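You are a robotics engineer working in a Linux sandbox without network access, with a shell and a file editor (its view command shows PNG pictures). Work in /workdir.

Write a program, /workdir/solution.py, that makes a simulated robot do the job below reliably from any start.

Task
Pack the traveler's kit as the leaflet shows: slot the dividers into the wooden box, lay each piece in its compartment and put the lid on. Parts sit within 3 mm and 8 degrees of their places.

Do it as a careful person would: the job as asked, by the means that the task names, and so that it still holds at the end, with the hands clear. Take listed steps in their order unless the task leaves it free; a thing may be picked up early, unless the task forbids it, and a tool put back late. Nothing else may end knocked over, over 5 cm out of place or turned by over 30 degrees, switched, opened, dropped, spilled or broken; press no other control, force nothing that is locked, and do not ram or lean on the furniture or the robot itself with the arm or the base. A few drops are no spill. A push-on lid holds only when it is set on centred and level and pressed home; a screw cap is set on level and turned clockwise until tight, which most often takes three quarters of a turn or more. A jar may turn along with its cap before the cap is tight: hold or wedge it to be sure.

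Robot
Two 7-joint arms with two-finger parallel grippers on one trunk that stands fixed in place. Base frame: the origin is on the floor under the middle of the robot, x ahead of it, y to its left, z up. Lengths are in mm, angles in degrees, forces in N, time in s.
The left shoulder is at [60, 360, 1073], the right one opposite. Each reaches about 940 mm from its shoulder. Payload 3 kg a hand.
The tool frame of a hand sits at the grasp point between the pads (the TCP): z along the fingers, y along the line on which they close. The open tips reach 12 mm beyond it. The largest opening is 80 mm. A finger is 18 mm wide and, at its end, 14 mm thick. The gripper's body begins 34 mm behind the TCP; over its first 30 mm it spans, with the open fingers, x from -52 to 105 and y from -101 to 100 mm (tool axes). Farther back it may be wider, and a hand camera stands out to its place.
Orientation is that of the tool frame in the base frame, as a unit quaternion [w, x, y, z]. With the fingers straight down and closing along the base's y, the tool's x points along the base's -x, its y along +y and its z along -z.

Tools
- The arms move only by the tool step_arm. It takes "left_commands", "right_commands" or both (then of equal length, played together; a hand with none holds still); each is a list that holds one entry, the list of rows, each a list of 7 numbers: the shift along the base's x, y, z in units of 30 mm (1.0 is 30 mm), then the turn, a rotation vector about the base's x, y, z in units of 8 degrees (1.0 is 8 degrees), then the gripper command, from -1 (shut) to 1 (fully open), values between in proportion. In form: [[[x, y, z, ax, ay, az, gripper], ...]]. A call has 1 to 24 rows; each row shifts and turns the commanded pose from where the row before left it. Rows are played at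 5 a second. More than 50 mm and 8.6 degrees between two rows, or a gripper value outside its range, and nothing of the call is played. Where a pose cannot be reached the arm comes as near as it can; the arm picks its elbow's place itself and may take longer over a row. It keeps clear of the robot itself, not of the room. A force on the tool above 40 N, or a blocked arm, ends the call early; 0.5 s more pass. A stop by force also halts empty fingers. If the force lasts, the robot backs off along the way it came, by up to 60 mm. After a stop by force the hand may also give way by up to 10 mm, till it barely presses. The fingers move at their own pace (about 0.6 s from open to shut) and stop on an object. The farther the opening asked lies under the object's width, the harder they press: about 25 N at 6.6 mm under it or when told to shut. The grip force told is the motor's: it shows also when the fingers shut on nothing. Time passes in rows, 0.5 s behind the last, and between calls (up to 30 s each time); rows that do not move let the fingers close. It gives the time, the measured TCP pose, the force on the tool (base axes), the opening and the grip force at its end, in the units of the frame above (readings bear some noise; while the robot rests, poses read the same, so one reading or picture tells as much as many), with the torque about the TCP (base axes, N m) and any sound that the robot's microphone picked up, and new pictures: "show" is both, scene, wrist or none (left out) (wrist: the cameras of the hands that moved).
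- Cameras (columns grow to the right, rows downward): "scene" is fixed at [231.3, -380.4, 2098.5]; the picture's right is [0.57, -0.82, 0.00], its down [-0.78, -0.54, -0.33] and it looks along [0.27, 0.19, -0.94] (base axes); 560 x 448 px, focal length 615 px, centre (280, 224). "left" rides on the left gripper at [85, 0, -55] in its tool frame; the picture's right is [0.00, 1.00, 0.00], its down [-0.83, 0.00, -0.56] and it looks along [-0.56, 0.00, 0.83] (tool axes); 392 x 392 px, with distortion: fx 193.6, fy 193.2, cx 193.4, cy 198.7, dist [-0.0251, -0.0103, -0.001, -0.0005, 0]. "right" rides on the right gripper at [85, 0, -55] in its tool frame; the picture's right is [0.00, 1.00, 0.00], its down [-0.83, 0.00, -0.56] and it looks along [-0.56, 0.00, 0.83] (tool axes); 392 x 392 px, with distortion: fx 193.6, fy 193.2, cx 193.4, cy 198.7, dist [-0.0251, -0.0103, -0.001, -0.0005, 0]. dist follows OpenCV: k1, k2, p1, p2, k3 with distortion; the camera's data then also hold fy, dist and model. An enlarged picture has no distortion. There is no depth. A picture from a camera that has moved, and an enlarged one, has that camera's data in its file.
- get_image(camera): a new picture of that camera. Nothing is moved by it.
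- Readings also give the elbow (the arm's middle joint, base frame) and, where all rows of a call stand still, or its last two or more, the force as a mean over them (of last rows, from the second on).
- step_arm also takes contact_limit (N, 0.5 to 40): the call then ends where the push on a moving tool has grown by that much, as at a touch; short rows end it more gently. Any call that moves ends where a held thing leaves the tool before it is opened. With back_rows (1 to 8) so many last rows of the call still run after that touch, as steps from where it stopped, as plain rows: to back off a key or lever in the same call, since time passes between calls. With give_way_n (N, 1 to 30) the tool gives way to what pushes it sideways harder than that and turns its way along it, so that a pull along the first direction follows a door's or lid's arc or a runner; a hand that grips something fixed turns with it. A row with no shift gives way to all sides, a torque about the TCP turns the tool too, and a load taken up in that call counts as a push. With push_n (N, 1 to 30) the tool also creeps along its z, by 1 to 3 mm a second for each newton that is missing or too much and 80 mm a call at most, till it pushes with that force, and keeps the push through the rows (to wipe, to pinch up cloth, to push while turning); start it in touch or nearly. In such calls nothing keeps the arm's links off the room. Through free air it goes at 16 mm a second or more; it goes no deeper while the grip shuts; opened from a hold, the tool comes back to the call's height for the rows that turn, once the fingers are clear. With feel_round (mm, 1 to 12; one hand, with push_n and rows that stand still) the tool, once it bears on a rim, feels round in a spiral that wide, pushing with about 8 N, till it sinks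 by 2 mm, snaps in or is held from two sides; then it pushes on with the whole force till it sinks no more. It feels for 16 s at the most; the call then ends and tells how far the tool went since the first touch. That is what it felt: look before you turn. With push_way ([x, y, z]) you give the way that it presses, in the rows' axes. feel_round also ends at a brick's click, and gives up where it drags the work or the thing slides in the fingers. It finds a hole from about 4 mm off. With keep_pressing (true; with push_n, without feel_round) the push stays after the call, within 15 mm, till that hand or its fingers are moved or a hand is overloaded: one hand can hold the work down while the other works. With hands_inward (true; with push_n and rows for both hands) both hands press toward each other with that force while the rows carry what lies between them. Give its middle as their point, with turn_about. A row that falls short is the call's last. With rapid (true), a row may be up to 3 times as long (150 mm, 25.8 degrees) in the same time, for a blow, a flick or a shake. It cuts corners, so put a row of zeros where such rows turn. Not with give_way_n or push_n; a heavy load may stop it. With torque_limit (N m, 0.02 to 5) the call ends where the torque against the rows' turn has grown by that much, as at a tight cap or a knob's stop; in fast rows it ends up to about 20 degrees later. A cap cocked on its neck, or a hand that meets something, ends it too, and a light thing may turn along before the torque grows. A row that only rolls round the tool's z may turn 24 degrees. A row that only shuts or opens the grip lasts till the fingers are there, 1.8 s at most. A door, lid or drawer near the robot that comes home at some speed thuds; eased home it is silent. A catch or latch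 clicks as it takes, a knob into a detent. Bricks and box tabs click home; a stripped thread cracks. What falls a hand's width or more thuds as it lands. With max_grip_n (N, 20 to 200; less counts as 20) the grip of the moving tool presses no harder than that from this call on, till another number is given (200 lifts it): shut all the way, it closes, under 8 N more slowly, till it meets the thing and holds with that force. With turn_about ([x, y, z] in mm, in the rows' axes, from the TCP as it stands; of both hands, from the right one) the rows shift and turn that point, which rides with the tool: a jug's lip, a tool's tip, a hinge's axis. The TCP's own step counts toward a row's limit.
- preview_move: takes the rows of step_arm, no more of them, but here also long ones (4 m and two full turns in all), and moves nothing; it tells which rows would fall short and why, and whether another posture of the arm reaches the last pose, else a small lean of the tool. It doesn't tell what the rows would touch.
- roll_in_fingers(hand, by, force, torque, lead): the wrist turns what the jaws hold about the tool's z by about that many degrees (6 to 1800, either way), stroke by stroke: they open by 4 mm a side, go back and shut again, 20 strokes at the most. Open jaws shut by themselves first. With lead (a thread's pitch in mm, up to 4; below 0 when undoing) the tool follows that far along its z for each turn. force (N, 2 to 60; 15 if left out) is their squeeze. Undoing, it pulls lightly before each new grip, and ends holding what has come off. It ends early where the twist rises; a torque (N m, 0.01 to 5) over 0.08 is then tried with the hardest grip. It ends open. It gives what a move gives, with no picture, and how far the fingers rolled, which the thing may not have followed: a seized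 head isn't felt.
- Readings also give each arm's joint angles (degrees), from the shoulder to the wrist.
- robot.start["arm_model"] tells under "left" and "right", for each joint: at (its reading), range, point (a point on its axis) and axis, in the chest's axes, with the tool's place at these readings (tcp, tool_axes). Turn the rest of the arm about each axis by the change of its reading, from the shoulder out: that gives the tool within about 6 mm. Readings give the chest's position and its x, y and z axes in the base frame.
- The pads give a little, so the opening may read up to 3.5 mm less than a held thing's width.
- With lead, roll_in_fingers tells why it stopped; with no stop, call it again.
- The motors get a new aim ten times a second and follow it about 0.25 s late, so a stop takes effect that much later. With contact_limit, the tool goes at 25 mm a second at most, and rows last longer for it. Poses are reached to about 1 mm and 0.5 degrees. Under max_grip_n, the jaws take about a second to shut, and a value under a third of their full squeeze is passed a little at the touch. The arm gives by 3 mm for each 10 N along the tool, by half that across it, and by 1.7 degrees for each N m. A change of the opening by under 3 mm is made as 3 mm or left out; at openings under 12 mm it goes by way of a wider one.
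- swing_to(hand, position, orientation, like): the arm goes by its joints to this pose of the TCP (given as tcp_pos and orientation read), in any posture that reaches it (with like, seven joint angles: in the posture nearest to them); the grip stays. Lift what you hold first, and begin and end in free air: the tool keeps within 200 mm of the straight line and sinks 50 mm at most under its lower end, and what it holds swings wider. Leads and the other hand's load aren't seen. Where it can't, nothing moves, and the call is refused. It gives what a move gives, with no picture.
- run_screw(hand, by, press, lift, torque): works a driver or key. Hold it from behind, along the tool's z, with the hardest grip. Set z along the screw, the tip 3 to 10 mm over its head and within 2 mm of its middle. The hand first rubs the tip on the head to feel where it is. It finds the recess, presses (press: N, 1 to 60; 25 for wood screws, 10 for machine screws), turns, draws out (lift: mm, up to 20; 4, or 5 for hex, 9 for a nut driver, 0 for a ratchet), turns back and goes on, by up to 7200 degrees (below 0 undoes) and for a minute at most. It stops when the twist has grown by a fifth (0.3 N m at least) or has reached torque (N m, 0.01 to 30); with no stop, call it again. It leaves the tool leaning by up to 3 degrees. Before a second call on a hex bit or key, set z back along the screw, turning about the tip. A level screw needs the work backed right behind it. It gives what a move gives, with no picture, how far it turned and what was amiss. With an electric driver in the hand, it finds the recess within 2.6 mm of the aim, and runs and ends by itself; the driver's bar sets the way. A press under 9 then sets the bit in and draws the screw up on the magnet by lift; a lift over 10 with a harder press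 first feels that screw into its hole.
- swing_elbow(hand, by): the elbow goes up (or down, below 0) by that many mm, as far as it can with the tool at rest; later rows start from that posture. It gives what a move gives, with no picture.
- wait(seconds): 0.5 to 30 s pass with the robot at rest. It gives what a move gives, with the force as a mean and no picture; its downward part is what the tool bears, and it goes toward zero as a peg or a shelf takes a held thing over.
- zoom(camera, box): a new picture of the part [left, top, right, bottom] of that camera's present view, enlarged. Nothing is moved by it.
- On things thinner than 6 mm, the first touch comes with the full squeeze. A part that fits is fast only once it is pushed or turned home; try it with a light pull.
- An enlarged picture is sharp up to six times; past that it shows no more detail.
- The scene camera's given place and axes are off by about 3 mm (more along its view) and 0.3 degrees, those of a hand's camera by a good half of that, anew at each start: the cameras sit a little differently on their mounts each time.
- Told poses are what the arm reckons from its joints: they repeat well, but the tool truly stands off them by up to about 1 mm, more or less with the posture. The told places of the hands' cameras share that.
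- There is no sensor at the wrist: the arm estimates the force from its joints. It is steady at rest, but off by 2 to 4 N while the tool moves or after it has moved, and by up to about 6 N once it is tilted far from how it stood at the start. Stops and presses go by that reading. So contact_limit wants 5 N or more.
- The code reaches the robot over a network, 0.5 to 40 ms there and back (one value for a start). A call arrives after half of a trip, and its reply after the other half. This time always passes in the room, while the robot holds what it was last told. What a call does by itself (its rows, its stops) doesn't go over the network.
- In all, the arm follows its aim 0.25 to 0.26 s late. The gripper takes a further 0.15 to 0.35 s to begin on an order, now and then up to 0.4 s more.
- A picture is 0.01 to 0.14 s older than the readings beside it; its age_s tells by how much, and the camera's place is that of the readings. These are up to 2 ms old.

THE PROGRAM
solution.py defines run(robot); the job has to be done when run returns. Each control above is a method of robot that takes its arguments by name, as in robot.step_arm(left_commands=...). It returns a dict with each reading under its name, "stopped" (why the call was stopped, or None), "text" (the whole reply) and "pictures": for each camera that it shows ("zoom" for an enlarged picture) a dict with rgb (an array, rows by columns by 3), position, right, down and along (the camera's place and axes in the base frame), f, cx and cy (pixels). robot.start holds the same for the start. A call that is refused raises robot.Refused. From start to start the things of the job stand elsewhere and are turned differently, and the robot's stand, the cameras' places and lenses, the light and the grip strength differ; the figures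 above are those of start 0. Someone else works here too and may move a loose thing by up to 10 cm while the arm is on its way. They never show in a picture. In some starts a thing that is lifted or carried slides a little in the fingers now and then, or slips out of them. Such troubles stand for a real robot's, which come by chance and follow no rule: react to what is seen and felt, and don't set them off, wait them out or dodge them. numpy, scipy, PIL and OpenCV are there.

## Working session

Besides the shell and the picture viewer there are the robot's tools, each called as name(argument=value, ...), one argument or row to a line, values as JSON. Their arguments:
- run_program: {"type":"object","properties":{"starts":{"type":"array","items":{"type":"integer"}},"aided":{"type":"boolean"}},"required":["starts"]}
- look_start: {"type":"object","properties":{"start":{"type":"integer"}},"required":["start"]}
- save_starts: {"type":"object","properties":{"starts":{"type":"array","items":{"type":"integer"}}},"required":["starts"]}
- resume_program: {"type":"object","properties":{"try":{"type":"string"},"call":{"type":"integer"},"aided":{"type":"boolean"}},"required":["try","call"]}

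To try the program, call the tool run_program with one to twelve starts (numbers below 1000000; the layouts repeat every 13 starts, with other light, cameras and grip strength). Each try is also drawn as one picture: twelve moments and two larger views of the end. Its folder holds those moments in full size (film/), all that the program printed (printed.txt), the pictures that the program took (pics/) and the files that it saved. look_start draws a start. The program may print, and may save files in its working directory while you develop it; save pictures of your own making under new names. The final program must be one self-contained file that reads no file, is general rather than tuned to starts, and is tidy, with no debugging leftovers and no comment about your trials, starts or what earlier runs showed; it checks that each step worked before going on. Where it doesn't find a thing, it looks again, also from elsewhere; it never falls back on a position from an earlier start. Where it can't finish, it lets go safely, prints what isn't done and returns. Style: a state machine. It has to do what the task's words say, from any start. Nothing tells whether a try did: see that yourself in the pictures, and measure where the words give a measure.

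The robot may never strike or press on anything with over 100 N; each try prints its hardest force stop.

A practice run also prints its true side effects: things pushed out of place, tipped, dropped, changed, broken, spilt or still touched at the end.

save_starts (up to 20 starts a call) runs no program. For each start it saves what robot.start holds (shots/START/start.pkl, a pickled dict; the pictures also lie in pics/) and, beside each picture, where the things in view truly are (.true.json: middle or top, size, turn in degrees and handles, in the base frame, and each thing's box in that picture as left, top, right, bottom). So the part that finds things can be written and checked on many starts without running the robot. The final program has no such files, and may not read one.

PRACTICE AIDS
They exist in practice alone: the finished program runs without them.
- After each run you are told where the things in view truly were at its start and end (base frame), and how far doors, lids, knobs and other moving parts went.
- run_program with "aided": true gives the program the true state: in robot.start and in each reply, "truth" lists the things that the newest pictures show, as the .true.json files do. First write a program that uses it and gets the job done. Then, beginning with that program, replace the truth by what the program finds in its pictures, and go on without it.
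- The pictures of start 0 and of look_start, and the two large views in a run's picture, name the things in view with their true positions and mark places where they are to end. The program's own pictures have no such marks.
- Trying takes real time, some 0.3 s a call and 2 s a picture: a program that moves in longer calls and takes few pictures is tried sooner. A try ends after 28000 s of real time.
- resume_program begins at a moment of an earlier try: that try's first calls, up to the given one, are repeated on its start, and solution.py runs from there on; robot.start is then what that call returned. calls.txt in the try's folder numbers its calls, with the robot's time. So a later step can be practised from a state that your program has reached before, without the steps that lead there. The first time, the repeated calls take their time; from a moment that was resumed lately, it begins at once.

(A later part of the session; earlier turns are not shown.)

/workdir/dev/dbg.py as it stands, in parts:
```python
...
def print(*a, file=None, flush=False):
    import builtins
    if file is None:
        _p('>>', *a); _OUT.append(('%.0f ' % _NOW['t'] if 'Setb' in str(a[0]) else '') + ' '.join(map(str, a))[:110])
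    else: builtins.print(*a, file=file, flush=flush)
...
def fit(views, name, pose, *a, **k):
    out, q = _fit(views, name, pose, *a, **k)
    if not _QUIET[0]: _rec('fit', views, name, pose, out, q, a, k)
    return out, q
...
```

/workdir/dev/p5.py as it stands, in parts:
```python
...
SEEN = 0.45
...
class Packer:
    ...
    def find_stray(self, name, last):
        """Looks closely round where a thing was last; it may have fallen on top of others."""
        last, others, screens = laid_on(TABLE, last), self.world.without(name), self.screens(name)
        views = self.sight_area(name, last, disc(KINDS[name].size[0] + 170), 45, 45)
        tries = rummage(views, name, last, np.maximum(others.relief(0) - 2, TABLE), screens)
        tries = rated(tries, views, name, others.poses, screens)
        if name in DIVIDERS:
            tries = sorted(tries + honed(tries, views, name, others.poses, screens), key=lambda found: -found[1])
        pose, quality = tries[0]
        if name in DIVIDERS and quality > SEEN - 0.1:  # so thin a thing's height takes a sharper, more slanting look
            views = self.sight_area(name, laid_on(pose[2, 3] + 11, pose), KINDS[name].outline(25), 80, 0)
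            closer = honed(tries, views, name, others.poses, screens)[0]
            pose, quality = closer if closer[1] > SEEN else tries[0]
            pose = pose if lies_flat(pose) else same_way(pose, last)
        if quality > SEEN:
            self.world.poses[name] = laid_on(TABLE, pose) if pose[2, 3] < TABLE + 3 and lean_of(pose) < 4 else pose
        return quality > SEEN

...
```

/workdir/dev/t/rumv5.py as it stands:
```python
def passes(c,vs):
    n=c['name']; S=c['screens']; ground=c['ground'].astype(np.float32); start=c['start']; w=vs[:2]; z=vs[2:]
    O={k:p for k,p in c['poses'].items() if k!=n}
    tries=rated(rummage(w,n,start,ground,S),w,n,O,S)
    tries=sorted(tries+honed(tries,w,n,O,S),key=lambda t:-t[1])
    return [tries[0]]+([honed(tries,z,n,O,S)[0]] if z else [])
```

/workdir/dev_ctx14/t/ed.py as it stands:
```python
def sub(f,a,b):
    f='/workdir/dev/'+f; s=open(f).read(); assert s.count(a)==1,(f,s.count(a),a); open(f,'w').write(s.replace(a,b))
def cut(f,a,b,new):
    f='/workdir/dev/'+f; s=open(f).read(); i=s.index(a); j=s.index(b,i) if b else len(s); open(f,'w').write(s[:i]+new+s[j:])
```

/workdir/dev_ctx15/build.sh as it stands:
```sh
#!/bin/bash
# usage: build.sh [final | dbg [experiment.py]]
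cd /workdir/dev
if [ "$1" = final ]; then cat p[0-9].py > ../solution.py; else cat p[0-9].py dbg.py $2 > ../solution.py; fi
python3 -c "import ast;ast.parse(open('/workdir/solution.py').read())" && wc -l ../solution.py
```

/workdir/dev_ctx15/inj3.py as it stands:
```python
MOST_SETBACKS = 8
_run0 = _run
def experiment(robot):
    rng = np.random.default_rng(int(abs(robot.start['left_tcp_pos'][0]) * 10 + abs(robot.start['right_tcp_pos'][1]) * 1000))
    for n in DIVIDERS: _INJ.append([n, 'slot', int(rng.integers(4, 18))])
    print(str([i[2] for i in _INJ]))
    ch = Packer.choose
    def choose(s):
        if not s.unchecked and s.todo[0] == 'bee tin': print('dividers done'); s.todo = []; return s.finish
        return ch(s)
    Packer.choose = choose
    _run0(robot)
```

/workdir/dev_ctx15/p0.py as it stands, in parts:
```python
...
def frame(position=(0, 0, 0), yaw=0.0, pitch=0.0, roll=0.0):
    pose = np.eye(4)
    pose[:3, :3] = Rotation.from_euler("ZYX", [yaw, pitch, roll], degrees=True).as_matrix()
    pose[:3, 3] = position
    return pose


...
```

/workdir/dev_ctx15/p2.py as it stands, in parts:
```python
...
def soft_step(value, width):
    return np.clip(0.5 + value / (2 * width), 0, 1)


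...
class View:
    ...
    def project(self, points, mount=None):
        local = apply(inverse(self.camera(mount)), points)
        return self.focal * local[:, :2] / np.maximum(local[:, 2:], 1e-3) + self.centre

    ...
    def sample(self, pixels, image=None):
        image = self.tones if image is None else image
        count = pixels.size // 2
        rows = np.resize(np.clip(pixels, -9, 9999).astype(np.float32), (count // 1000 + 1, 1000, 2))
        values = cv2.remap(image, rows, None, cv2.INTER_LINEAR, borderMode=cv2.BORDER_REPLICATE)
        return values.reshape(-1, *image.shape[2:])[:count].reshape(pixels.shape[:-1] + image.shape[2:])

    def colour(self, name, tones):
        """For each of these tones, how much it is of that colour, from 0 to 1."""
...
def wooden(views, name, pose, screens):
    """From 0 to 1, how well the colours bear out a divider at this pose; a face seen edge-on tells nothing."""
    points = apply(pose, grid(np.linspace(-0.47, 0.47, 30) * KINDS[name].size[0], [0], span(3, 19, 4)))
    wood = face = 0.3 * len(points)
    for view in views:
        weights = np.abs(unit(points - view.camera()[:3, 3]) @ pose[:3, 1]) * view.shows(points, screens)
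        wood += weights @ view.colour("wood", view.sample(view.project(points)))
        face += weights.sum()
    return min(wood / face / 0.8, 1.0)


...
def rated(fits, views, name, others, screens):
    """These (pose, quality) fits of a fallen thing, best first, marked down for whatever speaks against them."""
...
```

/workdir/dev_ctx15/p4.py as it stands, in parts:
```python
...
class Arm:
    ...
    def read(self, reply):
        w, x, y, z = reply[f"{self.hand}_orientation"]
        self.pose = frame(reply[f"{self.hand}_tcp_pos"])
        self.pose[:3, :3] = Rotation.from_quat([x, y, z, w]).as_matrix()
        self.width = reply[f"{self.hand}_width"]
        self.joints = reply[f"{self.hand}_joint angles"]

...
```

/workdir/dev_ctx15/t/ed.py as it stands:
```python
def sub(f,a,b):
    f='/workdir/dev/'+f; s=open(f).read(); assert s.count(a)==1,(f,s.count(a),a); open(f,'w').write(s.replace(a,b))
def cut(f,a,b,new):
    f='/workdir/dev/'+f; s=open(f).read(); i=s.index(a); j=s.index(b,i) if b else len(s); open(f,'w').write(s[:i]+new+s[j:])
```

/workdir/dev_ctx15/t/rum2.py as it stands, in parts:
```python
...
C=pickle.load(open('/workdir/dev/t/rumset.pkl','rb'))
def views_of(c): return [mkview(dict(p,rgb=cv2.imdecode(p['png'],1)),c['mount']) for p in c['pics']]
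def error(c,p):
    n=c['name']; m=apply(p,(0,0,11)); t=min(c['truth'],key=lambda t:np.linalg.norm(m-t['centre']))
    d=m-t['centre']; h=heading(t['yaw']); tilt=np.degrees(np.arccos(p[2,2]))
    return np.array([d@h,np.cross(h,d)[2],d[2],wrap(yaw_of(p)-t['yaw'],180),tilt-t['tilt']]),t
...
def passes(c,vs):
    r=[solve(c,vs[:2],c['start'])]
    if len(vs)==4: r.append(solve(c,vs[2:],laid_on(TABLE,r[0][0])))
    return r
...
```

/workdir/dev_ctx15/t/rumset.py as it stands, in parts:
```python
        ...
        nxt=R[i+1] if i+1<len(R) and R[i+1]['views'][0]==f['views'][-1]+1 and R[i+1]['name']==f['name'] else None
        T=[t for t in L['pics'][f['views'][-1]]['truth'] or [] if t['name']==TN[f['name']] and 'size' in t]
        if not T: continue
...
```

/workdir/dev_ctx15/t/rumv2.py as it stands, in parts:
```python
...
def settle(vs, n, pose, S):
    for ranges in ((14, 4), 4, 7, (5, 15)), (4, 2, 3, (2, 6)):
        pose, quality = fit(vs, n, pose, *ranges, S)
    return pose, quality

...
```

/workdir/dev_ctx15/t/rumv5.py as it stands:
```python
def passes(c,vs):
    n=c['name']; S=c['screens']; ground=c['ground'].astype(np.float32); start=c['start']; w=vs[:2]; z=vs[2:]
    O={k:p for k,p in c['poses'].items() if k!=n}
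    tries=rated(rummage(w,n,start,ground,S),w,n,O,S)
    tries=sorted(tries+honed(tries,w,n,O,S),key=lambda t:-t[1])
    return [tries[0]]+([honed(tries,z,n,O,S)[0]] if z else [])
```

View /workdir/view/a.png

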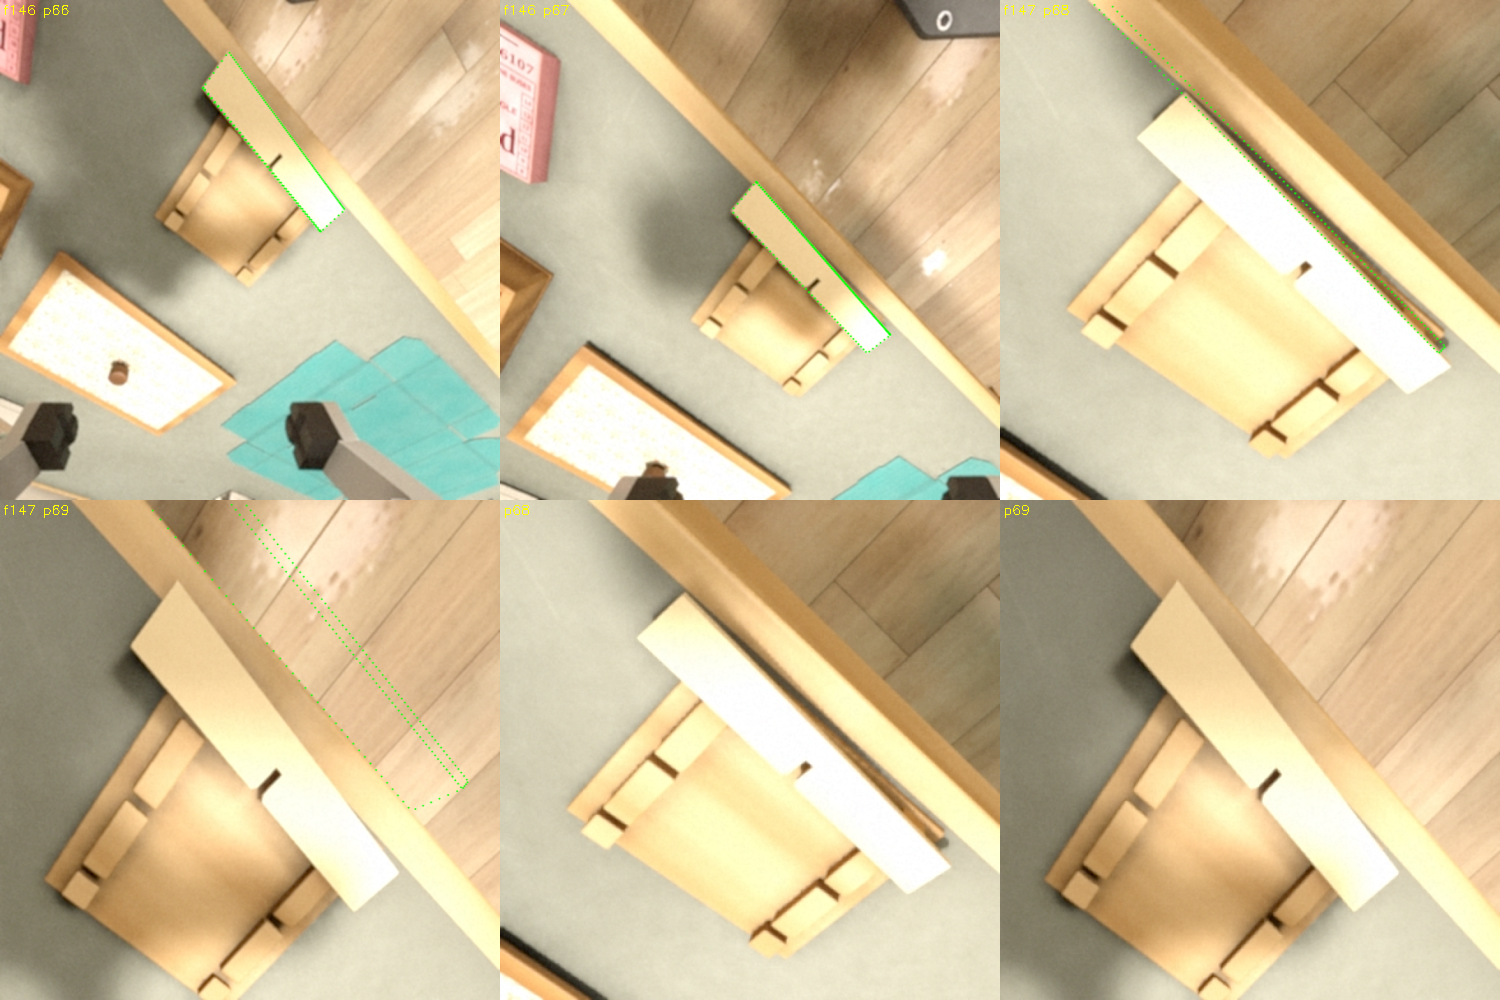

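```bash
cd /workdir && sed -n 1,112p dev/p2.py
```

```text
# ----------------------------------------------------------------------------------- seeing

CAMERA_PLACE = np.array([85.0, 0.0, -55.0])
CAMERA_AXES = np.array([[0, 1, 0], [-0.8264, 0, -0.5632], [-0.5632, 0, 0.8264]])
GAMMA = 1.5
HUES = {  # hue, its tolerance, least and greatest saturation, in log colour ratios
    "red": (-5, 13, 0.58, 9), "pink": (24, 24, 0.2, 0.72), "wood": (-50, 26, 0.17, 9),
    "yellow": (-74, 17, 0.2, 9), "green": (-148, 20, 0.13, 9), "teal": (180, 17, 0.3, 9),
    "blue": (122, 28, 0.16, 9),
}


def soft_step(value, width):
    return np.clip(0.5 + value / (2 * width), 0, 1)


def hand_blocks(opening):
    """The gripper's body and fingers as blocks (x, y, length, width, bottom, top) in the tool frame."""
    layers = ((-0.3, 15.5, -5, 13), (1, 25, -18, -5), (7, 35, -36, -18))
    fingers = [block(21, outer - inner, high, 0, side * (opening + inner + outer) / 2, low)
               for side in (-1, 1) for inner, outer, low, high in layers]
    return [block(68, 220, -34, bottom=-76), *fingers]


def blocked(eye, points, pose, blocks):
    """Which of the points the blocks at this pose hide from the eye."""
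    back = inverse(pose)
    eye, rays = apply(back, eye), apply(back, points) - apply(back, eye)
    rays = np.where(np.abs(rays) < 1e-6, 1e-6, rays)
    hidden = np.zeros(len(points), bool)
    for x, y, length, width, bottom, top in blocks:
        first = (np.array([x - length / 2, y - width / 2, bottom]) - eye) / rays
        second = (np.array([x + length / 2, y + width / 2, top]) - eye) / rays
        enter, leave = np.minimum(first, second).max(1), np.maximum(first, second).min(1)
        hidden |= (enter + 0.003 < leave) & (enter < 0.993) & (leave > 0)
    return hidden


def in_sight(tool, points, screens):
    """Which points the camera would see, past the (pose, blocks) screens, with the hand at this pose."""
    local = (apply(inverse(tool), points) - CAMERA_PLACE) @ CAMERA_AXES.T
    seen = (np.abs(local[:, :2]) < 0.9 * local[:, 2:]).all(1)
    for pose, blocks in [(tool, hand_blocks(20)), *screens]:
        seen &= ~blocked(apply(tool, CAMERA_PLACE), points, pose, blocks)
    return seen


class View:
    """An enlarged picture of a hand camera, with the state of that hand."""

    def __init__(self, picture, tool, opening, mount, cast):
        self.tool, self.mount, self.cast = tool, mount, cast
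        self.screens = [(tool, hand_blocks(opening))]
        self.told = frame(apply(tool, CAMERA_PLACE))  # from the tool's reading, so that camera and fingers agree
        self.told[:3, :3] = np.transpose([picture[axis] for axis in ("right", "down", "along")])
        self.focal, self.centre = picture["f"], np.array([picture["cx"], picture["cy"]]) - 0.5
        light = np.log(cv2.GaussianBlur(picture["rgb"].astype(np.float32), (0, 0), 0.7) + 12)
        self.tones = np.dstack([light.mean(2), light[..., 0] - light[..., 1], light[..., 2] - light[..., 1]])
        self.size = np.array(self.tones.shape[1::-1])

    def camera(self, mount=None):
        """The camera's pose, corrected by how it truly sits on its mount."""
        seat = self.tool @ frame(CAMERA_PLACE)
        return seat @ (self.mount if mount is None else mount) @ inverse(seat) @ self.told

    def project(self, points, mount=None):
        local = apply(inverse(self.camera(mount)), points)
        return self.focal * local[:, :2] / np.maximum(local[:, 2:], 1e-3) + self.centre

    def shows(self, points, screens=()):
        """Which points lie in the picture, clear of the hand and of the (pose, blocks) screens."""
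        pixels = self.project(points)
        seen = ((pixels > 3) & (pixels < self.size - 4)).all(1)
        for pose, blocks in [*self.screens, *screens]:
            seen[seen] = ~blocked(self.camera()[:3, 3], points[seen], pose, blocks)
        return seen

    def sample(self, pixels, image=None):
        image = self.tones if image is None else image
        count = pixels.size // 2
        rows = np.resize(np.clip(pixels, -9, 9999).astype(np.float32), (count // 1000 + 1, 1000, 2))
        values = cv2.remap(image, rows, None, cv2.INTER_LINEAR, borderMode=cv2.BORDER_REPLICATE)
        return values.reshape(-1, *image.shape[2:])[:count].reshape(pixels.shape[:-1] + image.shape[2:])

    def colour(self, name, tones):
        """For each of these tones, how much it is of that colour, from 0 to 1."""
        chroma = tones[..., 1:] - self.cast
        saturation = np.linalg.norm(chroma, axis=-1)
        if name in HUES:
            hue, tolerance, least, most = HUES[name]
            off = np.abs(wrap(np.degrees(np.arctan2(chroma[..., 1], chroma[..., 0])) - hue))
            return soft_step(tolerance - off, 5) * soft_step(np.minimum(saturation - least, most - saturation), 0.06)
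        grey = np.median(tones[saturation <= max(0.12, saturation.min()), 0])
        return soft_step(0.2 - saturation, 0.05) * soft_step(tones[..., 0] - grey - 0.25, 0.1)


def table_cast(views):
    """The colour ratios of the bare grey table, which show the camera's cast."""
    points = grid(span(580, 880, 8), span(-480, 220, 8), [TABLE])
    chroma = np.vstack([view.sample(view.project(points[view.shows(points)]))[:, 1:] for view in views])
    cast = np.median(chroma, axis=0)
    for radius in (0.3, 0.15, 0.1, 0.1):
        cast = np.median(chroma[np.linalg.norm(chroma - cast, axis=1) < radius], axis=0)
    return cast


def edge_profiles(view, pixels, normals, reach, golden):
    """How sharply the picture changes along each normal, and its brightness, at every half pixel within reach."""
    steps = np.arange(-reach - 1, reach + 1.1, 0.5)
    across = pixels[:, None] + steps[:, None] * normals[:, None]
    along = normals[:, None, ::-1] * [1, -1]
```

```bash
cd /workdir && python3 - <<'E'
exec(open('/workdir/dev/t/ed.py').read())
sub('p2.py','''        wood += weights @ view.colour("wood", view.sample(view.project(points)))
''','''        tones = view.sample(view.project(points))
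        wood += weights @ np.maximum(view.colour("wood", tones), soft_step(tones[:, 0] - GLARE, 0.04))
''')
sub('p2.py','''GAMMA = 1.5
''','''GAMMA = 1.5
GLARE = 5.5  # the log brightness at which colours are lost
''')
sub('t/rumset.py','''        T=[t for t in L['pics']''','''        nxt=nxt or next((x for x in L['fits'] if x['kind']=='honed' and x['views'][0]==f['views'][-1]+1),None)
        T=[t for t in L['pics']''')
E
OMP_NUM_THREADS=1 python3 dev/t/rumset.py | head -1 && time OMP_NUM_THREADS=1 python3 dev/t/rum2.py 'range(79,len(C))' dev/t/rumv5.py
```

```text
95 34
81 064/213 seco | q0.69 [5 2 8 0 6] X | q0.93 [0 1 0 0 0] tilt 0 z756
83 064/308 firs | q0.74 [7 0 2 0 1] X | q0.85 [-1  0  0  0  1] tilt 12 z765
84 064/308 seco | q0.78 [4 0 8 0 7] X | q0.96 [1 0 1 0 0] tilt 0 z756
85 064/309 long | q0.66 [-2 -1  6  0  3] X | q0.77 [16  0 -3  0  0] X tilt 10 z774
87 064/310 firs | q0.50 [0 0 0 1 1] | q0.89 [0 0 0 1 0] tilt 0 z791
90 064/311 firs | q0.76 [4 2 9 0 1] X | q0.93 [0 0 0 0 0] tilt 0 z756
ok ['11/16', '15/16'] cpu 23.2
real	3m9.743s
user	5m55.119s
sys	0m16.700s
```

```bash
cd /workdir && cat > /tmp/c85.py <<'E'
import sys; sys.argv=sys.argv[:1]
exec(open('/workdir/dev/t/rum2.py').read().split("if __name__")[0]); exec(open('/workdir/dev/t/rumv5.py').read())
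c=C[85]; vs=views_of(c); n=c['name']; S=c['screens']; O={k:p for k,p in c['poses'].items() if k!=n}
p,q=passes(c,vs)[-1]; z=vs[2:]
for a in (-24,-16,-12,-8,0,8,12,16,24):
    g=p@frame((a,0,0)); s=''
    for r in (settle(z,n,g,S), fit(z,n,g,(6,2),2,3,(2,8),S)):
        rr=rated([r],z,n,O,S)[0]; s+=f" | q{r[1]:.2f} rated {rr[1]:.2f} {error(c,r[0])[0].round().astype(int)}"
    print(a,s)
E
OMP_NUM_THREADS=1 python3 /tmp/c85.py
```

```text
-24  | q0.68 rated 0.68 [-1 -1  3  0  3] | q0.64 rated 0.64 [-12  -1   5   0   3]
-16  | q0.68 rated 0.68 [-1 -1  3  0  3] | q0.38 rated 0.38 [-5 -1  3  0  3]
-12  | q0.27 rated 0.27 [-4  0  0  0  0] | q0.68 rated 0.68 [ 0 -1  3  0  3]
-8  | q0.93 rated 0.93 [18  0 -3  0  0] | q0.68 rated 0.68 [ 0 -1  3  0  3]
0  | q0.78 rated 0.78 [11  0 -2  0  0] | q0.68 rated 0.68 [15 -1  0  0  3]
8  | q0.58 rated 0.58 [19  0 -4  0  0] | q0.44 rated 0.44 [22 -1 -1  0  3]
12  | q0.67 rated 0.67 [18 -1  0  0  3] | q0.46 rated 0.46 [23 -1 -1  0  3]
16  | q0.27 rated 0.19 [37  0 -7  0  0] | q0.62 rated 0.43 [35 -1 -3  0  3]
24  | q0.67 rated 0.47 [39 -1 -4  0  3] | q0.68 rated 0.47 [39 -1 -4  0  3]
```

```bash
cd /workdir && python3 - <<'E'
exec(open('/workdir/dev/t/ed.py').read())
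sub('p5.py','''closer if closer[1] > SEEN else tries[0]''','''closer if closer[1] > max(SEEN, quality - 0.1) else tries[0]''')
E
awk 'length>120' dev/p?.py; dev/build.sh dbg inj3.py
```

```text
2519 ../solution.py
```

run_program(
  starts=[309,310,312,313,314,315,316,317],
  aided=true,
)

```text
start 309: the program ran to its end; ended at 838 s after 512 calls; force stops 0; side effects: none; picture: runs/065_start309/film.png
truly, at the start (base frame, mm): keepsake box middle [822.0, -175.0, 760.0], turned -94.0 degrees; long divider middle [681.0, 100.0, 755.0], turned -98.0 degrees; short divider middle [613.0, 109.0, 755.0], turned -98.0 degrees; short divider middle [647.0, 104.0, 755.0], turned -98.0 degrees; bee seal tin middle [896.0, -469.0, 748.0], turned 110.0 degrees; tree seal tin middle [586.0, -432.0, 748.0], turned -15.0 degrees; teal washi tape middle [693.0, -348.0, 747.0], turned 130.0 degrees; postage stamp box middle [684.0, -201.0, 748.0], turned -83.0 degrees; pink ticket bundle middle [707.0, -427.0, 748.0], turned 46.0 degrees; manila tag bundle middle [858.0, -379.0, 747.0], turned 159.0 degrees; red washi tape middle [698.0, -513.0, 747.0], turned 148.0 degrees; little brass key middle [594.0, -101.0, 753.0], turned -77.0 degrees; keepsake box lid middle [826.0, 84.0, 756.0], turned -89.0 degrees; divider rest middle [647.0, 104.0, 746.0], turned -98.0 degrees; teal box inner wall middle [735.0, 277.0, 741.0], turned to -0.0 degrees (shut 90.0, open 0.0); teal box left front ear middle [607.0, 337.0, 741.0], turned to -0.0 degrees (shut 90.0, open 0.0)
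truly, at the end (base frame, mm): keepsake box middle [710.0, -165.0, 760.0], turned -93.0 degrees; long divider middle [710.0, -165.0, 756.0], turned -93.0 degrees; short divider middle [705.0, -254.0, 767.0], turned 176.0 degrees; short divider middle [713.0, -120.0, 756.0], turned -3.0 degrees; bee seal tin middle [896.0, -469.0, 748.0], turned 110.0 degrees; tree seal tin middle [586.0, -432.0, 748.0], turned -15.0 degrees; teal washi tape middle [693.0, -348.0, 747.0], turned 130.0 degrees; postage stamp box middle [799.0, -451.0, 748.0], turned -105.0 degrees; pink ticket bundle middle [707.0, -427.0, 748.0], turned 46.0 degrees; manila tag bundle middle [858.0, -379.0, 747.0], turned 159.0 degrees; red washi tape middle [698.0, -513.0, 747.0], turned 148.0 degrees; little brass key middle [594.0, -101.0, 753.0], turned -77.0 degrees; keepsake box lid middle [826.0, 84.0, 756.0], turned -89.0 degrees; teal box left side middle [606.0, 439.0, 741.0], turned to 0.0 degrees (shut 90.0, open 0.0); teal box left front ear middle [607.0, 337.0, 741.0], turned to -0.0 degrees (shut 90.0, open 0.0); teal box left back ear middle [607.0, 540.0, 741.0], turned to 0.0 degrees (shut 90.0, open 0.0)
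truly, parts that move: teal box inner wall turns from 90 (shut) to 0 (open) degrees: -0 at the start, -0 to -0 on the way, -0 at the end; teal box left front ear turns from 90 (shut) to 0 (open) degrees: -0 at the start, -0 to -0 on the way, -0 at the end; teal box left side turns from 90 (shut) to 0 (open) degrees: 0 at the start, 0 to 0 on the way, 0 at the end; teal box left back ear turns from 90 (shut) to 0 (open) degrees: 0 at the start, 0 to 0 on the way, 0 at the end; teal box wall top turns from 90 (shut) to 0 (open) degrees: -0 at the start, -0 to -0 on the way, -0 at the end
[8, 16, 5]
151 Setback: the held thing slipped out of the fingers.
lon side 0.5 q0.98
305 Setback: the held thing slipped out of the fingers.
fir side 0.5 q0.98
461 Setback: the held thing slipped out of the fingers.
525 Setback: no way to the second short divider was found.
585 Setback: no way to the second short divider was found.
645 Setback: no way to the second short divider was found.
708 Setback: no way to the second short divider was found.
773 Setback: no way to the second short divider was found.
834 Setback: no way to the second short divider was found.
Not done: second short divider, bee tin, tree tin, teal tape, stamp box, pink tickets, manila tags, red tape, 
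pics 107 cpu 265

start 310: the program ran to its end; ended at 806 s after 501 calls; force stops 0; side effects: none; picture: runs/065_start310/film.png
truly, at the start (base frame, mm): keepsake box middle [800.0, -153.0, 760.0], turned 43.0 degrees; long divider middle [637.0, 121.0, 755.0], turned -89.0 degrees; short divider middle [569.0, 120.0, 755.0], turned -89.0 degrees; short divider middle [603.0, 120.0, 755.0], turned -89.0 degrees; bee seal tin middle [570.0, -193.0, 748.0], turned -122.0 degrees; tree seal tin middle [805.0, -473.0, 748.0], turned 10.0 degrees; teal washi tape middle [684.0, -462.0, 747.0], turned -25.0 degrees; postage stamp box middle [651.0, -357.0, 748.0], turned 68.0 degrees; pink ticket bundle middle [609.0, -70.0, 748.0], turned 13.0 degrees; manila tag bundle middle [883.0, -423.0, 747.0], turned 5.0 degrees; red washi tape middle [842.0, -347.0, 747.0], turned -36.0 degrees; little brass key middle [631.0, -161.0, 753.0], turned -90.0 degrees; keepsake box lid middle [810.0, 127.0, 756.0], turned -96.0 degrees; divider rest middle [603.0, 120.0, 746.0], turned -89.0 degrees; key rest middle [630.0, -160.0, 745.0], turned -90.0 degrees; teal box left front ear middle [607.0, 387.0, 741.0], turned to -0.0 degrees (shut 90.0, open 0.0)
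truly, at the end (base frame, mm): keepsake box middle [760.0, -143.0, 760.0], turned 88.0 degrees; long divider middle [760.0, -143.0, 756.0], turned 88.0 degrees; short divider middle [765.0, -167.0, 770.0], turned -177.0 degrees; short divider middle [759.0, -189.0, 756.0], turned 178.0 degrees; bee seal tin middle [570.0, -193.0, 748.0], turned -122.0 degrees; tree seal tin middle [805.0, -473.0, 748.0], turned 10.0 degrees; teal washi tape middle [684.0, -462.0, 747.0], turned -25.0 degrees; postage stamp box middle [651.0, -357.0, 748.0], turned 68.0 degrees; pink ticket bundle middle [609.0, -70.0, 748.0], turned 13.0 degrees; manila tag bundle middle [883.0, -423.0, 747.0], turned 5.0 degrees; red washi tape middle [842.0, -347.0, 747.0], turned -36.0 degrees; little brass key middle [631.0, -161.0, 753.0], turned -90.0 degrees; keepsake box lid middle [810.0, 127.0, 756.0], turned -96.0 degrees; teal box left front ear middle [607.0, 387.0, 741.0], turned to -0.0 degrees (shut 90.0, open 0.0); teal box left side middle [606.0, 489.0, 741.0], turned to 0.0 degrees (shut 90.0, open 0.0); key rest middle [630.0, -160.0, 745.0], turned -90.0 degrees
truly, parts that move: teal box left front ear turns from 90 (shut) to 0 (open) degrees: -0 at the start, -0 to -0 on the way, -0 at the end; teal box left side turns from 90 (shut) to 0 (open) degrees: 0 at the start, 0 to 0 on the way, 0 at the end; teal box left back ear turns from 90 (shut) to 0 (open) degrees: 0 at the start, 0 to 0 on the way, 0 at the end; teal box inner wall turns from 90 (shut) to 0 (open) degrees: -0 at the start, -0 to -0 on the way, -0 at the end; teal box wall top turns from 90 (shut) to 0 (open) degrees: -0 at the start, -0 to -0 on the way, -0 at the end
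[6, 17, 8]
125 Setback: the held thing slipped out of the fingers.
lon side 0.5 q0.98
285 Setback: the held thing slipped out of the fingers.
fir side 0.3 q0.96
424 Setback: the held thing slipped out of the fingers.
489 Setback: no way to the second short divider was found.
550 Setback: no way to the second short divider was found.
613 Setback: no way to the second short divider was found.
673 Setback: no way to the second short divider was found.
741 Setback: no way to the second short divider was found.
801 Setback: no way to the second short divider was found.
Not done: second short divider, bee tin, tree tin, teal tape, stamp box, pink tickets, manila tags, red tape, 
pics 102 cpu 252

start 312: the program ran to its end; ended at 729 s after 435 calls; force stops 0; side effects: none; picture: runs/065_start312/film.png
truly, at the start (base frame, mm): keepsake box middle [772.0, -143.0, 760.0], turned -89.0 degrees; long divider middle [668.0, 153.0, 755.0], turned -99.0 degrees; short divider middle [601.0, 164.0, 755.0], turned -99.0 degrees; short divider middle [634.0, 158.0, 755.0], turned -99.0 degrees; bee seal tin middle [771.0, -343.0, 748.0], turned 51.0 degrees; tree seal tin middle [694.0, -400.0, 748.0], turned 107.0 degrees; teal washi tape middle [836.0, -382.0, 747.0], turned -91.0 degrees; postage stamp box middle [629.0, -236.0, 748.0], turned -45.0 degrees; pink ticket bundle middle [592.0, -390.0, 748.0], turned 144.0 degrees; manila tag bundle middle [644.0, -482.0, 747.0], turned 40.0 degrees; red washi tape middle [806.0, -471.0, 747.0], turned -8.0 degrees; little brass key middle [615.0, -28.0, 753.0], turned -84.0 degrees; keepsake box lid middle [825.0, 128.0, 756.0], turned -89.0 degrees; divider rest middle [634.0, 158.0, 746.0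], turned -99.0 degrees; key rest middle [613.0, -27.0, 745.0], turned -84.0 degrees; teal box inner wall middle [735.0, 327.0, 741.0], turned to -0.0 degrees (shut 90.0, open 0.0)
truly, at the end (base frame, mm): keepsake box middle [739.0, -123.0, 760.0], turned -89.0 degrees; long divider middle [739.0, -123.0, 756.0], turned -89.0 degrees; short divider middle [601.0, 164.0, 755.0], turned -99.0 degrees; short divider middle [779.0, -108.0, 746.0], turned -103.0 degrees; bee seal tin middle [771.0, -343.0, 748.0], turned 51.0 degrees; tree seal tin middle [694.0, -400.0, 748.0], turned 107.0 degrees; teal washi tape middle [836.0, -382.0, 747.0], turned -91.0 degrees; postage stamp box middle [629.0, -236.0, 748.0], turned -45.0 degrees; pink ticket bundle middle [592.0, -390.0, 748.0], turned 144.0 degrees; manila tag bundle middle [644.0, -482.0, 747.0], turned 40.0 degrees; red washi tape middle [806.0, -471.0, 747.0], turned -8.0 degrees; little brass key middle [615.0, -28.0, 753.0], turned -84.0 degrees; keepsake box lid middle [825.0, 128.0, 756.0], turned -89.0 degrees; teal box left front ear middle [607.0, 387.0, 741.0], turned to -0.0 degrees (shut 90.0, open 0.0); teal box left side middle [606.0, 489.0, 741.0], turned to 0.0 degrees (shut 90.0, open 0.0); teal box left back ear middle [607.0, 590.0, 741.0], turned to 0.0 degrees (shut 90.0, open 0.0)
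truly, parts that move: teal box inner wall turns from 90 (shut) to 0 (open) degrees: -0 at the start, -0 to -0 on the way, -0 at the end; teal box left front ear turns from 90 (shut) to 0 (open) degrees: -0 at the start, -0 to -0 on the way, -0 at the end; teal box left side turns from 90 (shut) to 0 (open) degrees: 0 at the start, 0 to 0 on the way, 0 at the end; teal box left back ear turns from 90 (shut) to 0 (open) degrees: 0 at the start, 0 to 0 on the way, 0 at the end; teal box wall top turns from 90 (shut) to 0 (open) degrees: -0 at the start, -0 to -0 on the way, -0 at the end
[9, 15, 12]
115 Setback: the held thing slipped out of the fingers.
lon side 0.2 q0.98
278 Setback: the held thing slipped out of the fingers.
343 Setback: no way to the first short divider was found.
405 Setback: no way to the first short divider was found.
466 Setback: no way to the first short divider was found.
532 Setback: no way to the first short divider was found.
594 Setback: no way to the first short divider was found.
657 Setback: no way to the first short divider was found.
724 Setback: no way to the first short divider was found.
Not done: first short divider, second short divider, bee tin, tree tin, teal tape, stamp box, pink tickets, ma
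pics 94 cpu 273

start 313: the program ran to its end; ended at 603 s after 422 calls; force stops 0; side effects: none; picture: runs/065_start313/film.png
truly, at the start (base frame, mm): keepsake box middle [795.0, -131.0, 760.0], turned -92.0 degrees; long divider middle [671.0, 136.0, 755.0], turned -79.0 degrees; short divider middle [605.0, 123.0, 755.0], turned -79.0 degrees; short divider middle [638.0, 130.0, 755.0], turned -79.0 degrees; bee seal tin middle [896.0, -335.0, 748.0], turned 111.0 degrees; tree seal tin middle [833.0, -459.0, 748.0], turned 161.0 degrees; teal washi tape middle [913.0, -122.0, 747.0], turned 162.0 degrees; postage stamp box middle [613.0, -37.0, 748.0], turned -133.0 degrees; pink ticket bundle middle [627.0, -424.0, 748.0], turned 36.0 degrees; manila tag bundle middle [781.0, -364.0, 747.0], turned -44.0 degrees; red washi tape middle [600.0, -257.0, 747.0], turned -128.0 degrees; little brass key middle [671.0, -240.0, 753.0], turned -73.0 degrees; keepsake box lid middle [824.0, 148.0, 756.0], turned -105.0 degrees; key rest middle [670.0, -239.0, 745.0], turned -73.0 degrees; divider rest middle [638.0, 130.0, 746.0], turned -79.0 degrees; teal box left front ear middle [607.0, 387.0, 741.0], turned to -0.0 degrees (shut 90.0, open 0.0)
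truly, at the end (base frame, mm): keepsake box middle [733.0, -132.0, 760.0], turned -52.0 degrees; long divider middle [733.0, -132.0, 756.0], turned -52.0 degrees; short divider middle [747.0, -151.0, 756.0], turned -142.0 degrees; short divider middle [705.0, -96.0, 756.0], turned 38.0 degrees; bee seal tin middle [896.0, -335.0, 748.0], turned 111.0 degrees; tree seal tin middle [833.0, -459.0, 748.0], turned 161.0 degrees; teal washi tape middle [913.0, -122.0, 747.0], turned 162.0 degrees; postage stamp box middle [613.0, -37.0, 748.0], turned -133.0 degrees; pink ticket bundle middle [627.0, -424.0, 748.0], turned 36.0 degrees; manila tag bundle middle [781.0, -364.0, 747.0], turned -44.0 degrees; red washi tape middle [600.0, -257.0, 747.0], turned -128.0 degrees; little brass key middle [671.0, -240.0, 753.0], turned -73.0 degrees; keepsake box lid middle [824.0, 148.0, 756.0], turned -105.0 degrees; key rest middle [670.0, -239.0, 745.0], turned -73.0 degrees; teal box left front ear middle [607.0, 387.0, 741.0], turned to -0.0 degrees (shut 90.0, open 0.0); teal box left side middle [606.0, 489.0, 741.0], turned to 0.0 degrees (shut 90.0, open 0.0)
truly, parts that move: teal box left front ear turns from 90 (shut) to 0 (open) degrees: -0 at the start, -0 to -0 on the way, -0 at the end; teal box left side turns from 90 (shut) to 0 (open) degrees: 0 at the start, 0 to 0 on the way, 0 at the end; teal box inner wall turns from 90 (shut) to 0 (open) degrees: -0 at the start, -0 to -0 on the way, -0 at the end; teal box wall top turns from 90 (shut) to 0 (open) degrees: -0 at the start, -0 to -0 on the way, -0 at the end
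[14, 9, 14]
128 Setback: the held thing slipped out of the fingers.
lon side 0.4 q0.96
317 Setback: the held thing slipped out of the fingers.
fir side 0.5 q0.99
497 Setback: the held thing slipped out of the fingers.
sec side 0.5 q0.99
dividers done
pics 80 cpu 108

start 314: the program ran to its end; ended at 397 s after 275 calls; force stops 7, the hardest at 54 N; side effects: none; picture: runs/065_start314/film.png
truly, at the start (base frame, mm): keepsake box middle [824.0, -139.0, 760.0], turned -89.0 degrees; long divider middle [657.0, 49.0, 755.0], turned -89.0 degrees; short divider middle [589.0, 48.0, 755.0], turned -89.0 degrees; short divider middle [623.0, 49.0, 755.0], turned -89.0 degrees; bee seal tin middle [709.0, -136.0, 748.0], turned -69.0 degrees; tree seal tin middle [594.0, -492.0, 748.0], turned -32.0 degrees; teal washi tape middle [810.0, -453.0, 747.0], turned 35.0 degrees; postage stamp box middle [596.0, -247.0, 748.0], turned 171.0 degrees; pink ticket bundle middle [643.0, -368.0, 748.0], turned -115.0 degrees; manila tag bundle middle [781.0, -342.0, 747.0], turned -58.0 degrees; red washi tape middle [852.0, -318.0, 747.0], turned -6.0 degrees; little brass key middle [587.0, -153.0, 753.0], turned -98.0 degrees; keepsake box lid middle [786.0, 132.0, 756.0], turned -102.0 degrees; divider rest middle [623.0, 49.0, 746.0], turned -89.0 degrees; key rest middle [586.0, -152.0, 745.0], turned -98.0 degrees; teal box left front ear middle [607.0, 387.0, 741.0], turned to -0.0 degrees (shut 90.0, open 0.0)
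truly, at the end (base frame, mm): keepsake box middle [704.0, -128.0, 760.0], turned -74.0 degrees; long divider middle [711.0, -59.0, 770.0], turned 68.0 degrees; short divider middle [589.0, 48.0, 755.0], turned -89.0 degrees; short divider middle [623.0, 49.0, 755.0], turned -89.0 degrees; bee seal tin middle [719.0, -401.0, 748.0], turned -91.0 degrees; tree seal tin middle [594.0, -492.0, 748.0], turned -32.0 degrees; teal washi tape middle [810.0, -453.0, 747.0], turned 35.0 degrees; postage stamp box middle [596.0, -247.0, 748.0], turned 171.0 degrees; pink ticket bundle middle [643.0, -368.0, 748.0], turned -115.0 degrees; manila tag bundle middle [781.0, -342.0, 747.0], turned -58.0 degrees; red washi tape middle [852.0, -318.0, 747.0], turned -6.0 degrees; little brass key middle [587.0, -153.0, 753.0], turned -98.0 degrees; keepsake box lid middle [786.0, 132.0, 756.0], turned -102.0 degrees; divider rest middle [623.0, 49.0, 746.0], turned -89.0 degrees; key rest middle [586.0, -152.0, 745.0], turned -98.0 degrees
truly, parts that move: teal box left front ear turns from 90 (shut) to 0 (open) degrees: -0 at the start, -0 to -0 on the way, -0 at the end; teal box left side turns from 90 (shut) to 0 (open) degrees: 0 at the start, 0 to 0 on the way, 0 at the end; teal box left back ear turns from 90 (shut) to 0 (open) degrees: 0 at the start, 0 to 0 on the way, 0 at the end; teal box inner wall turns from 90 (shut) to 0 (open) degrees: -0 at the start, -0 to -0 on the way, -0 at the end
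[12, 9, 10]
145 Setback: the held thing slipped out of the fingers.
285 Setback: the right arm was stopped: out of reach.
318 Setback: the right arm was stopped: stopped in row 5 (right hand): the force on the tool passed its limit at 4
321 Setback: the right arm was stopped: stopped in row 3 (right hand): the force on the tool passed its limit at 4
327 Setback: the right arm was stopped: stopped in row 3 (right hand): the force on the tool passed its limit at 4
332 Setback: the right arm was stopped: stopped in row 3 (left hand): the force on the tool passed its limit at 40
362 Setback: the held thing slipped out of the fingers.
389 Setback: the right arm was stopped: out of reach.
395 Setback: the right arm was stopped: stopped in row 4 (left hand): the force on the tool passed its limit at 40
396 Setback: the right arm was stopped: stopped in row 4 (right hand): the force on the tool passed its limit at 5
397 Setback: the right arm was stopped: stopped in row 4 (right hand): the force on the tool passed its limit at 4
Not done: long divider, first short divider, second short divider, bee tin, tree tin, teal tape, stamp box, pi
pics 43 cpu 68

start 315: the program ran to its end; ended at 888 s after 665 calls; force stops 0; side effects: none; picture: runs/065_start315/film.png
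truly, at the start (base frame, mm): keepsake box middle [775.0, -130.0, 760.0], turned -90.0 degrees; long divider middle [667.0, 100.0, 755.0], turned -83.0 degrees; short divider middle [600.0, 92.0, 755.0], turned -83.0 degrees; short divider middle [634.0, 96.0, 755.0], turned -83.0 degrees; bee seal tin middle [902.0, -206.0, 748.0], turned -170.0 degrees; tree seal tin middle [643.0, -263.0, 748.0], turned -152.0 degrees; teal washi tape middle [916.0, -462.0, 747.0], turned -75.0 degrees; postage stamp box middle [790.0, -375.0, 748.0], turned -126.0 degrees; pink ticket bundle middle [647.0, -409.0, 748.0], turned -55.0 degrees; manila tag bundle middle [857.0, -303.0, 747.0], turned 94.0 degrees; red washi tape middle [778.0, -442.0, 747.0], turned 156.0 degrees; little brass key middle [605.0, -123.0, 753.0], turned -56.0 degrees; keepsake box lid middle [799.0, 139.0, 756.0], turned -89.0 degrees; divider rest middle [634.0, 96.0, 746.0], turned -83.0 degrees; key rest middle [604.0, -123.0, 745.0], turned -56.0 degrees; teal box inner wall middle [735.0, 327.0, 741.0], turned to -0.0 degrees (shut 90.0, open 0.0)
truly, at the end (base frame, mm): keepsake box middle [721.0, -125.0, 760.0], turned -75.0 degrees; long divider middle [725.0, -121.0, 764.0], turned -76.0 degrees; short divider middle [600.0, 92.0, 755.0], turned -83.0 degrees; short divider middle [709.0, -93.0, 772.0], turned -134.0 degrees; bee seal tin middle [902.0, -206.0, 748.0], turned -170.0 degrees; tree seal tin middle [643.0, -263.0, 748.0], turned -152.0 degrees; teal washi tape middle [916.0, -462.0, 747.0], turned -75.0 degrees; postage stamp box middle [790.0, -375.0, 748.0], turned -126.0 degrees; pink ticket bundle middle [647.0, -409.0, 748.0], turned -55.0 degrees; manila tag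 bundle middle [857.0, -303.0, 747.0], turned 94.0 degrees; red washi tape middle [778.0, -442.0, 747.0], turned 156.0 degrees; little brass key middle [605.0, -123.0, 753.0], turned -56.0 degrees; keepsake box lid middle [799.0, 139.0, 756.0], turned -89.0 degrees; teal box left front ear middle [607.0, 387.0, 741.0], turned to -0.0 degrees (shut 90.0, open 0.0); teal box left side middle [606.0, 489.0, 741.0], turned to 0.0 degrees (shut 90.0, open 0.0); key rest middle [604.0, -123.0, 745.0], turned -56.0 degrees
truly, parts that move: teal box inner wall turns from 90 (shut) to 0 (open) degrees: -0 at the start, -0 to -0 on the way, -0 at the end; teal box left front ear turns from 90 (shut) to 0 (open) degrees: -0 at the start, -0 to -0 on the way, -0 at the end; teal box left side turns from 90 (shut) to 0 (open) degrees: 0 at the start, 0 to 0 on the way, 0 at the end; teal box front wall turns from 90 (shut) to 0 (open) degrees: -0 at the start, -0 to -0 on the way, -0 at the end
[8, 15, 7]
117 Setback: the held thing slipped out of the fingers.
lon side 0.5 q0.96
252 Setback: the held thing slipped out of the fingers.
344 Setback: the held thing slipped out of the fingers.
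Not done: first short divider, second short divider, bee tin, tree tin, teal tape, stamp box, pink tickets, ma
pics 134 cpu 178

start 316: the program ran to its end; ended at 850 s after 500 calls; force stops 0; side effects: none; picture: runs/065_start316/film.png
truly, at the start (base frame, mm): keepsake box middle [740.0, -222.0, 760.0], turned -91.0 degrees; long divider middle [683.0, 70.0, 755.0], turned -88.0 degrees; short divider middle [615.0, 68.0, 755.0], turned -88.0 degrees; short divider middle [649.0, 69.0, 755.0], turned -88.0 degrees; bee seal tin middle [881.0, -251.0, 748.0], turned 26.0 degrees; tree seal tin middle [606.0, -402.0, 748.0], turned -94.0 degrees; teal washi tape middle [809.0, -517.0, 747.0], turned 174.0 degrees; postage stamp box middle [644.0, -583.0, 748.0], turned 174.0 degrees; pink ticket bundle middle [856.0, -423.0, 748.0], turned 136.0 degrees; manila tag bundle middle [683.0, -411.0, 747.0], turned 3.0 degrees; red washi tape middle [780.0, -452.0, 747.0], turned 159.0 degrees; little brass key middle [609.0, -237.0, 753.0], turned -112.0 degrees; keepsake box lid middle [823.0, 61.0, 756.0], turned -94.0 degrees; divider rest middle [649.0, 69.0, 746.0], turned -88.0 degrees; key rest middle [609.0, -235.0, 745.0], turned -112.0 degrees; teal box left front ear middle [607.0, 287.0, 741.0], turned to -0.0 degrees (shut 90.0, open 0.0)
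truly, at the end (base frame, mm): keepsake box middle [724.0, -182.0, 760.0], turned -91.0 degrees; long divider middle [724.0, -183.0, 756.0], turned -90.0 degrees; short divider middle [747.0, -204.0, 761.0], turned -117.0 degrees; short divider middle [725.0, -137.0, 756.0], turned 179.0 degrees; bee seal tin middle [881.0, -251.0, 748.0], turned 26.0 degrees; tree seal tin middle [606.0, -402.0, 748.0], turned -94.0 degrees; teal washi tape middle [809.0, -517.0, 747.0], turned 174.0 degrees; postage stamp box middle [644.0, -583.0, 748.0], turned 174.0 degrees; pink ticket bundle middle [856.0, -423.0, 748.0], turned 136.0 degrees; manila tag bundle middle [683.0, -411.0, 747.0], turned 3.0 degrees; red washi tape middle [780.0, -452.0, 747.0], turned 159.0 degrees; little brass key middle [609.0, -237.0, 753.0], turned -112.0 degrees; keepsake box lid middle [823.0, 61.0, 756.0], turned -94.0 degrees; key rest middle [609.0, -235.0, 745.0], turned -112.0 degrees; teal box left side middle [606.0, 389.0, 741.0], turned to 0.0 degrees (shut 90.0, open 0.0); teal box left back ear middle [607.0, 490.0, 741.0], turned to 0.0 degrees (shut 90.0, open 0.0)
truly, parts that move: teal box left front ear turns from 90 (shut) to 0 (open) degrees: -0 at the start, -0 to -0 on the way, -0 at the end; teal box left side turns from 90 (shut) to 0 (open) degrees: 0 at the start, 0 to 0 on the way, 0 at the end; teal box left back ear turns from 90 (shut) to 0 (open) degrees: 0 at the start, 0 to 0 on the way, 0 at the end; teal box inner wall turns from 90 (shut) to 0 (open) degrees: -0 at the start, -0 to -0 on the way, -0 at the end; teal box wall top turns from 90 (shut) to 0 (open) degrees: -0 at the start, -0 to -0 on the way, -0 at the end
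[10, 9, 11]
90 Setback: the held thing slipped out of the fingers.
lon side 0.5 q0.97
239 Setback: the held thing slipped out of the fingers.
fir side 0.2 q0.96
463 Setback: the held thing slipped out of the fingers.
530 Setback: no way to the second short divider was found.
591 Setback: no way to the second short divider was found.
655 Setback: no way to the second short divider was found.
718 Setback: no way to the second short divider was found.
782 Setback: no way to the second short divider was found.
845 Setback: no way to the second short divider was found.
Not done: second short divider, bee tin, tree tin, teal tape, stamp box, pink tickets, manila tags, red tape, 
pics 105 cpu 285

start 317: the program ran to its end; ended at 614 s after 413 calls; force stops 0; side effects: none; picture: runs/065_start317/film.png
truly, at the start (base frame, mm): keepsake box middle [750.0, -150.0, 760.0], turned -93.0 degrees; long divider middle [688.0, 114.0, 755.0], turned -78.0 degrees; short divider middle [621.0, 100.0, 755.0], turned -78.0 degrees; short divider middle [654.0, 107.0, 755.0], turned -78.0 degrees; bee seal tin middle [882.0, -303.0, 748.0], turned -91.0 degrees; tree seal tin middle [715.0, -486.0, 748.0], turned -117.0 degrees; teal washi tape middle [647.0, -407.0, 747.0], turned -81.0 degrees; postage stamp box middle [867.0, -479.0, 748.0], turned 154.0 degrees; pink ticket bundle middle [629.0, -330.0, 748.0], turned 179.0 degrees; manila tag bundle middle [741.0, -406.0, 747.0], turned 152.0 degrees; red washi tape middle [727.0, -328.0, 747.0], turned 53.0 degrees; little brass key middle [593.0, -64.0, 753.0], turned -63.0 degrees; keepsake box lid middle [820.0, 151.0, 756.0], turned -90.0 degrees; divider rest middle [654.0, 107.0, 746.0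], turned -78.0 degrees; teal box left front ear middle [607.0, 387.0, 741.0], turned to -0.0 degrees (shut 90.0, open 0.0); key rest middle [591.0, -63.0, 745.0], turned -63.0 degrees
truly, at the end (base frame, mm): keepsake box middle [702.0, -110.0, 760.0], turned -93.0 degrees; long divider middle [702.0, -110.0, 756.0], turned -93.0 degrees; short divider middle [701.0, -134.0, 756.0], turned -3.0 degrees; short divider middle [705.0, -65.0, 756.0], turned 177.0 degrees; bee seal tin middle [882.0, -303.0, 748.0], turned -91.0 degrees; tree seal tin middle [715.0, -486.0, 748.0], turned -117.0 degrees; teal washi tape middle [647.0, -407.0, 747.0], turned -81.0 degrees; postage stamp box middle [867.0, -479.0, 748.0], turned 154.0 degrees; pink ticket bundle middle [629.0, -330.0, 748.0], turned 179.0 degrees; manila tag bundle middle [741.0, -406.0, 747.0], turned 152.0 degrees; red washi tape middle [727.0, -328.0, 747.0], turned 53.0 degrees; little brass key middle [593.0, -64.0, 753.0], turned -63.0 degrees; keepsake box lid middle [820.0, 151.0, 756.0], turned -90.0 degrees; teal box left front ear middle [607.0, 387.0, 741.0], turned to -0.0 degrees (shut 90.0, open 0.0); teal box left side middle [606.0, 489.0, 741.0], turned to 0.0 degrees (shut 90.0, open 0.0); teal box left back ear middle [607.0, 590.0, 741.0], turned to 0.0 degrees (shut 90.0, open 0.0)
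truly, parts that move: teal box left front ear turns from 90 (shut) to 0 (open) degrees: -0 at the start, -0 to -0 on the way, -0 at the end; teal box left side turns from 90 (shut) to 0 (open) degrees: 0 at the start, 0 to 0 on the way, 0 at the end; teal box left back ear turns from 90 (shut) to 0 (open) degrees: 0 at the start, 0 to 0 on the way, 0 at the end; teal box inner wall turns from 90 (shut) to 0 (open) degrees: -0 at the start, -0 to -0 on the way, -0 at the end
[10, 11, 15]
92 Setback: the held thing slipped out of the fingers.
lon side 0.4 q0.97
240 Setback: the held thing slipped out of the fingers.
fir side 0.5 q0.97
482 Setback: the held thing slipped out of the fingers.
sec side 0.5 q0.99
dividers done
pics 77 cpu 115
```

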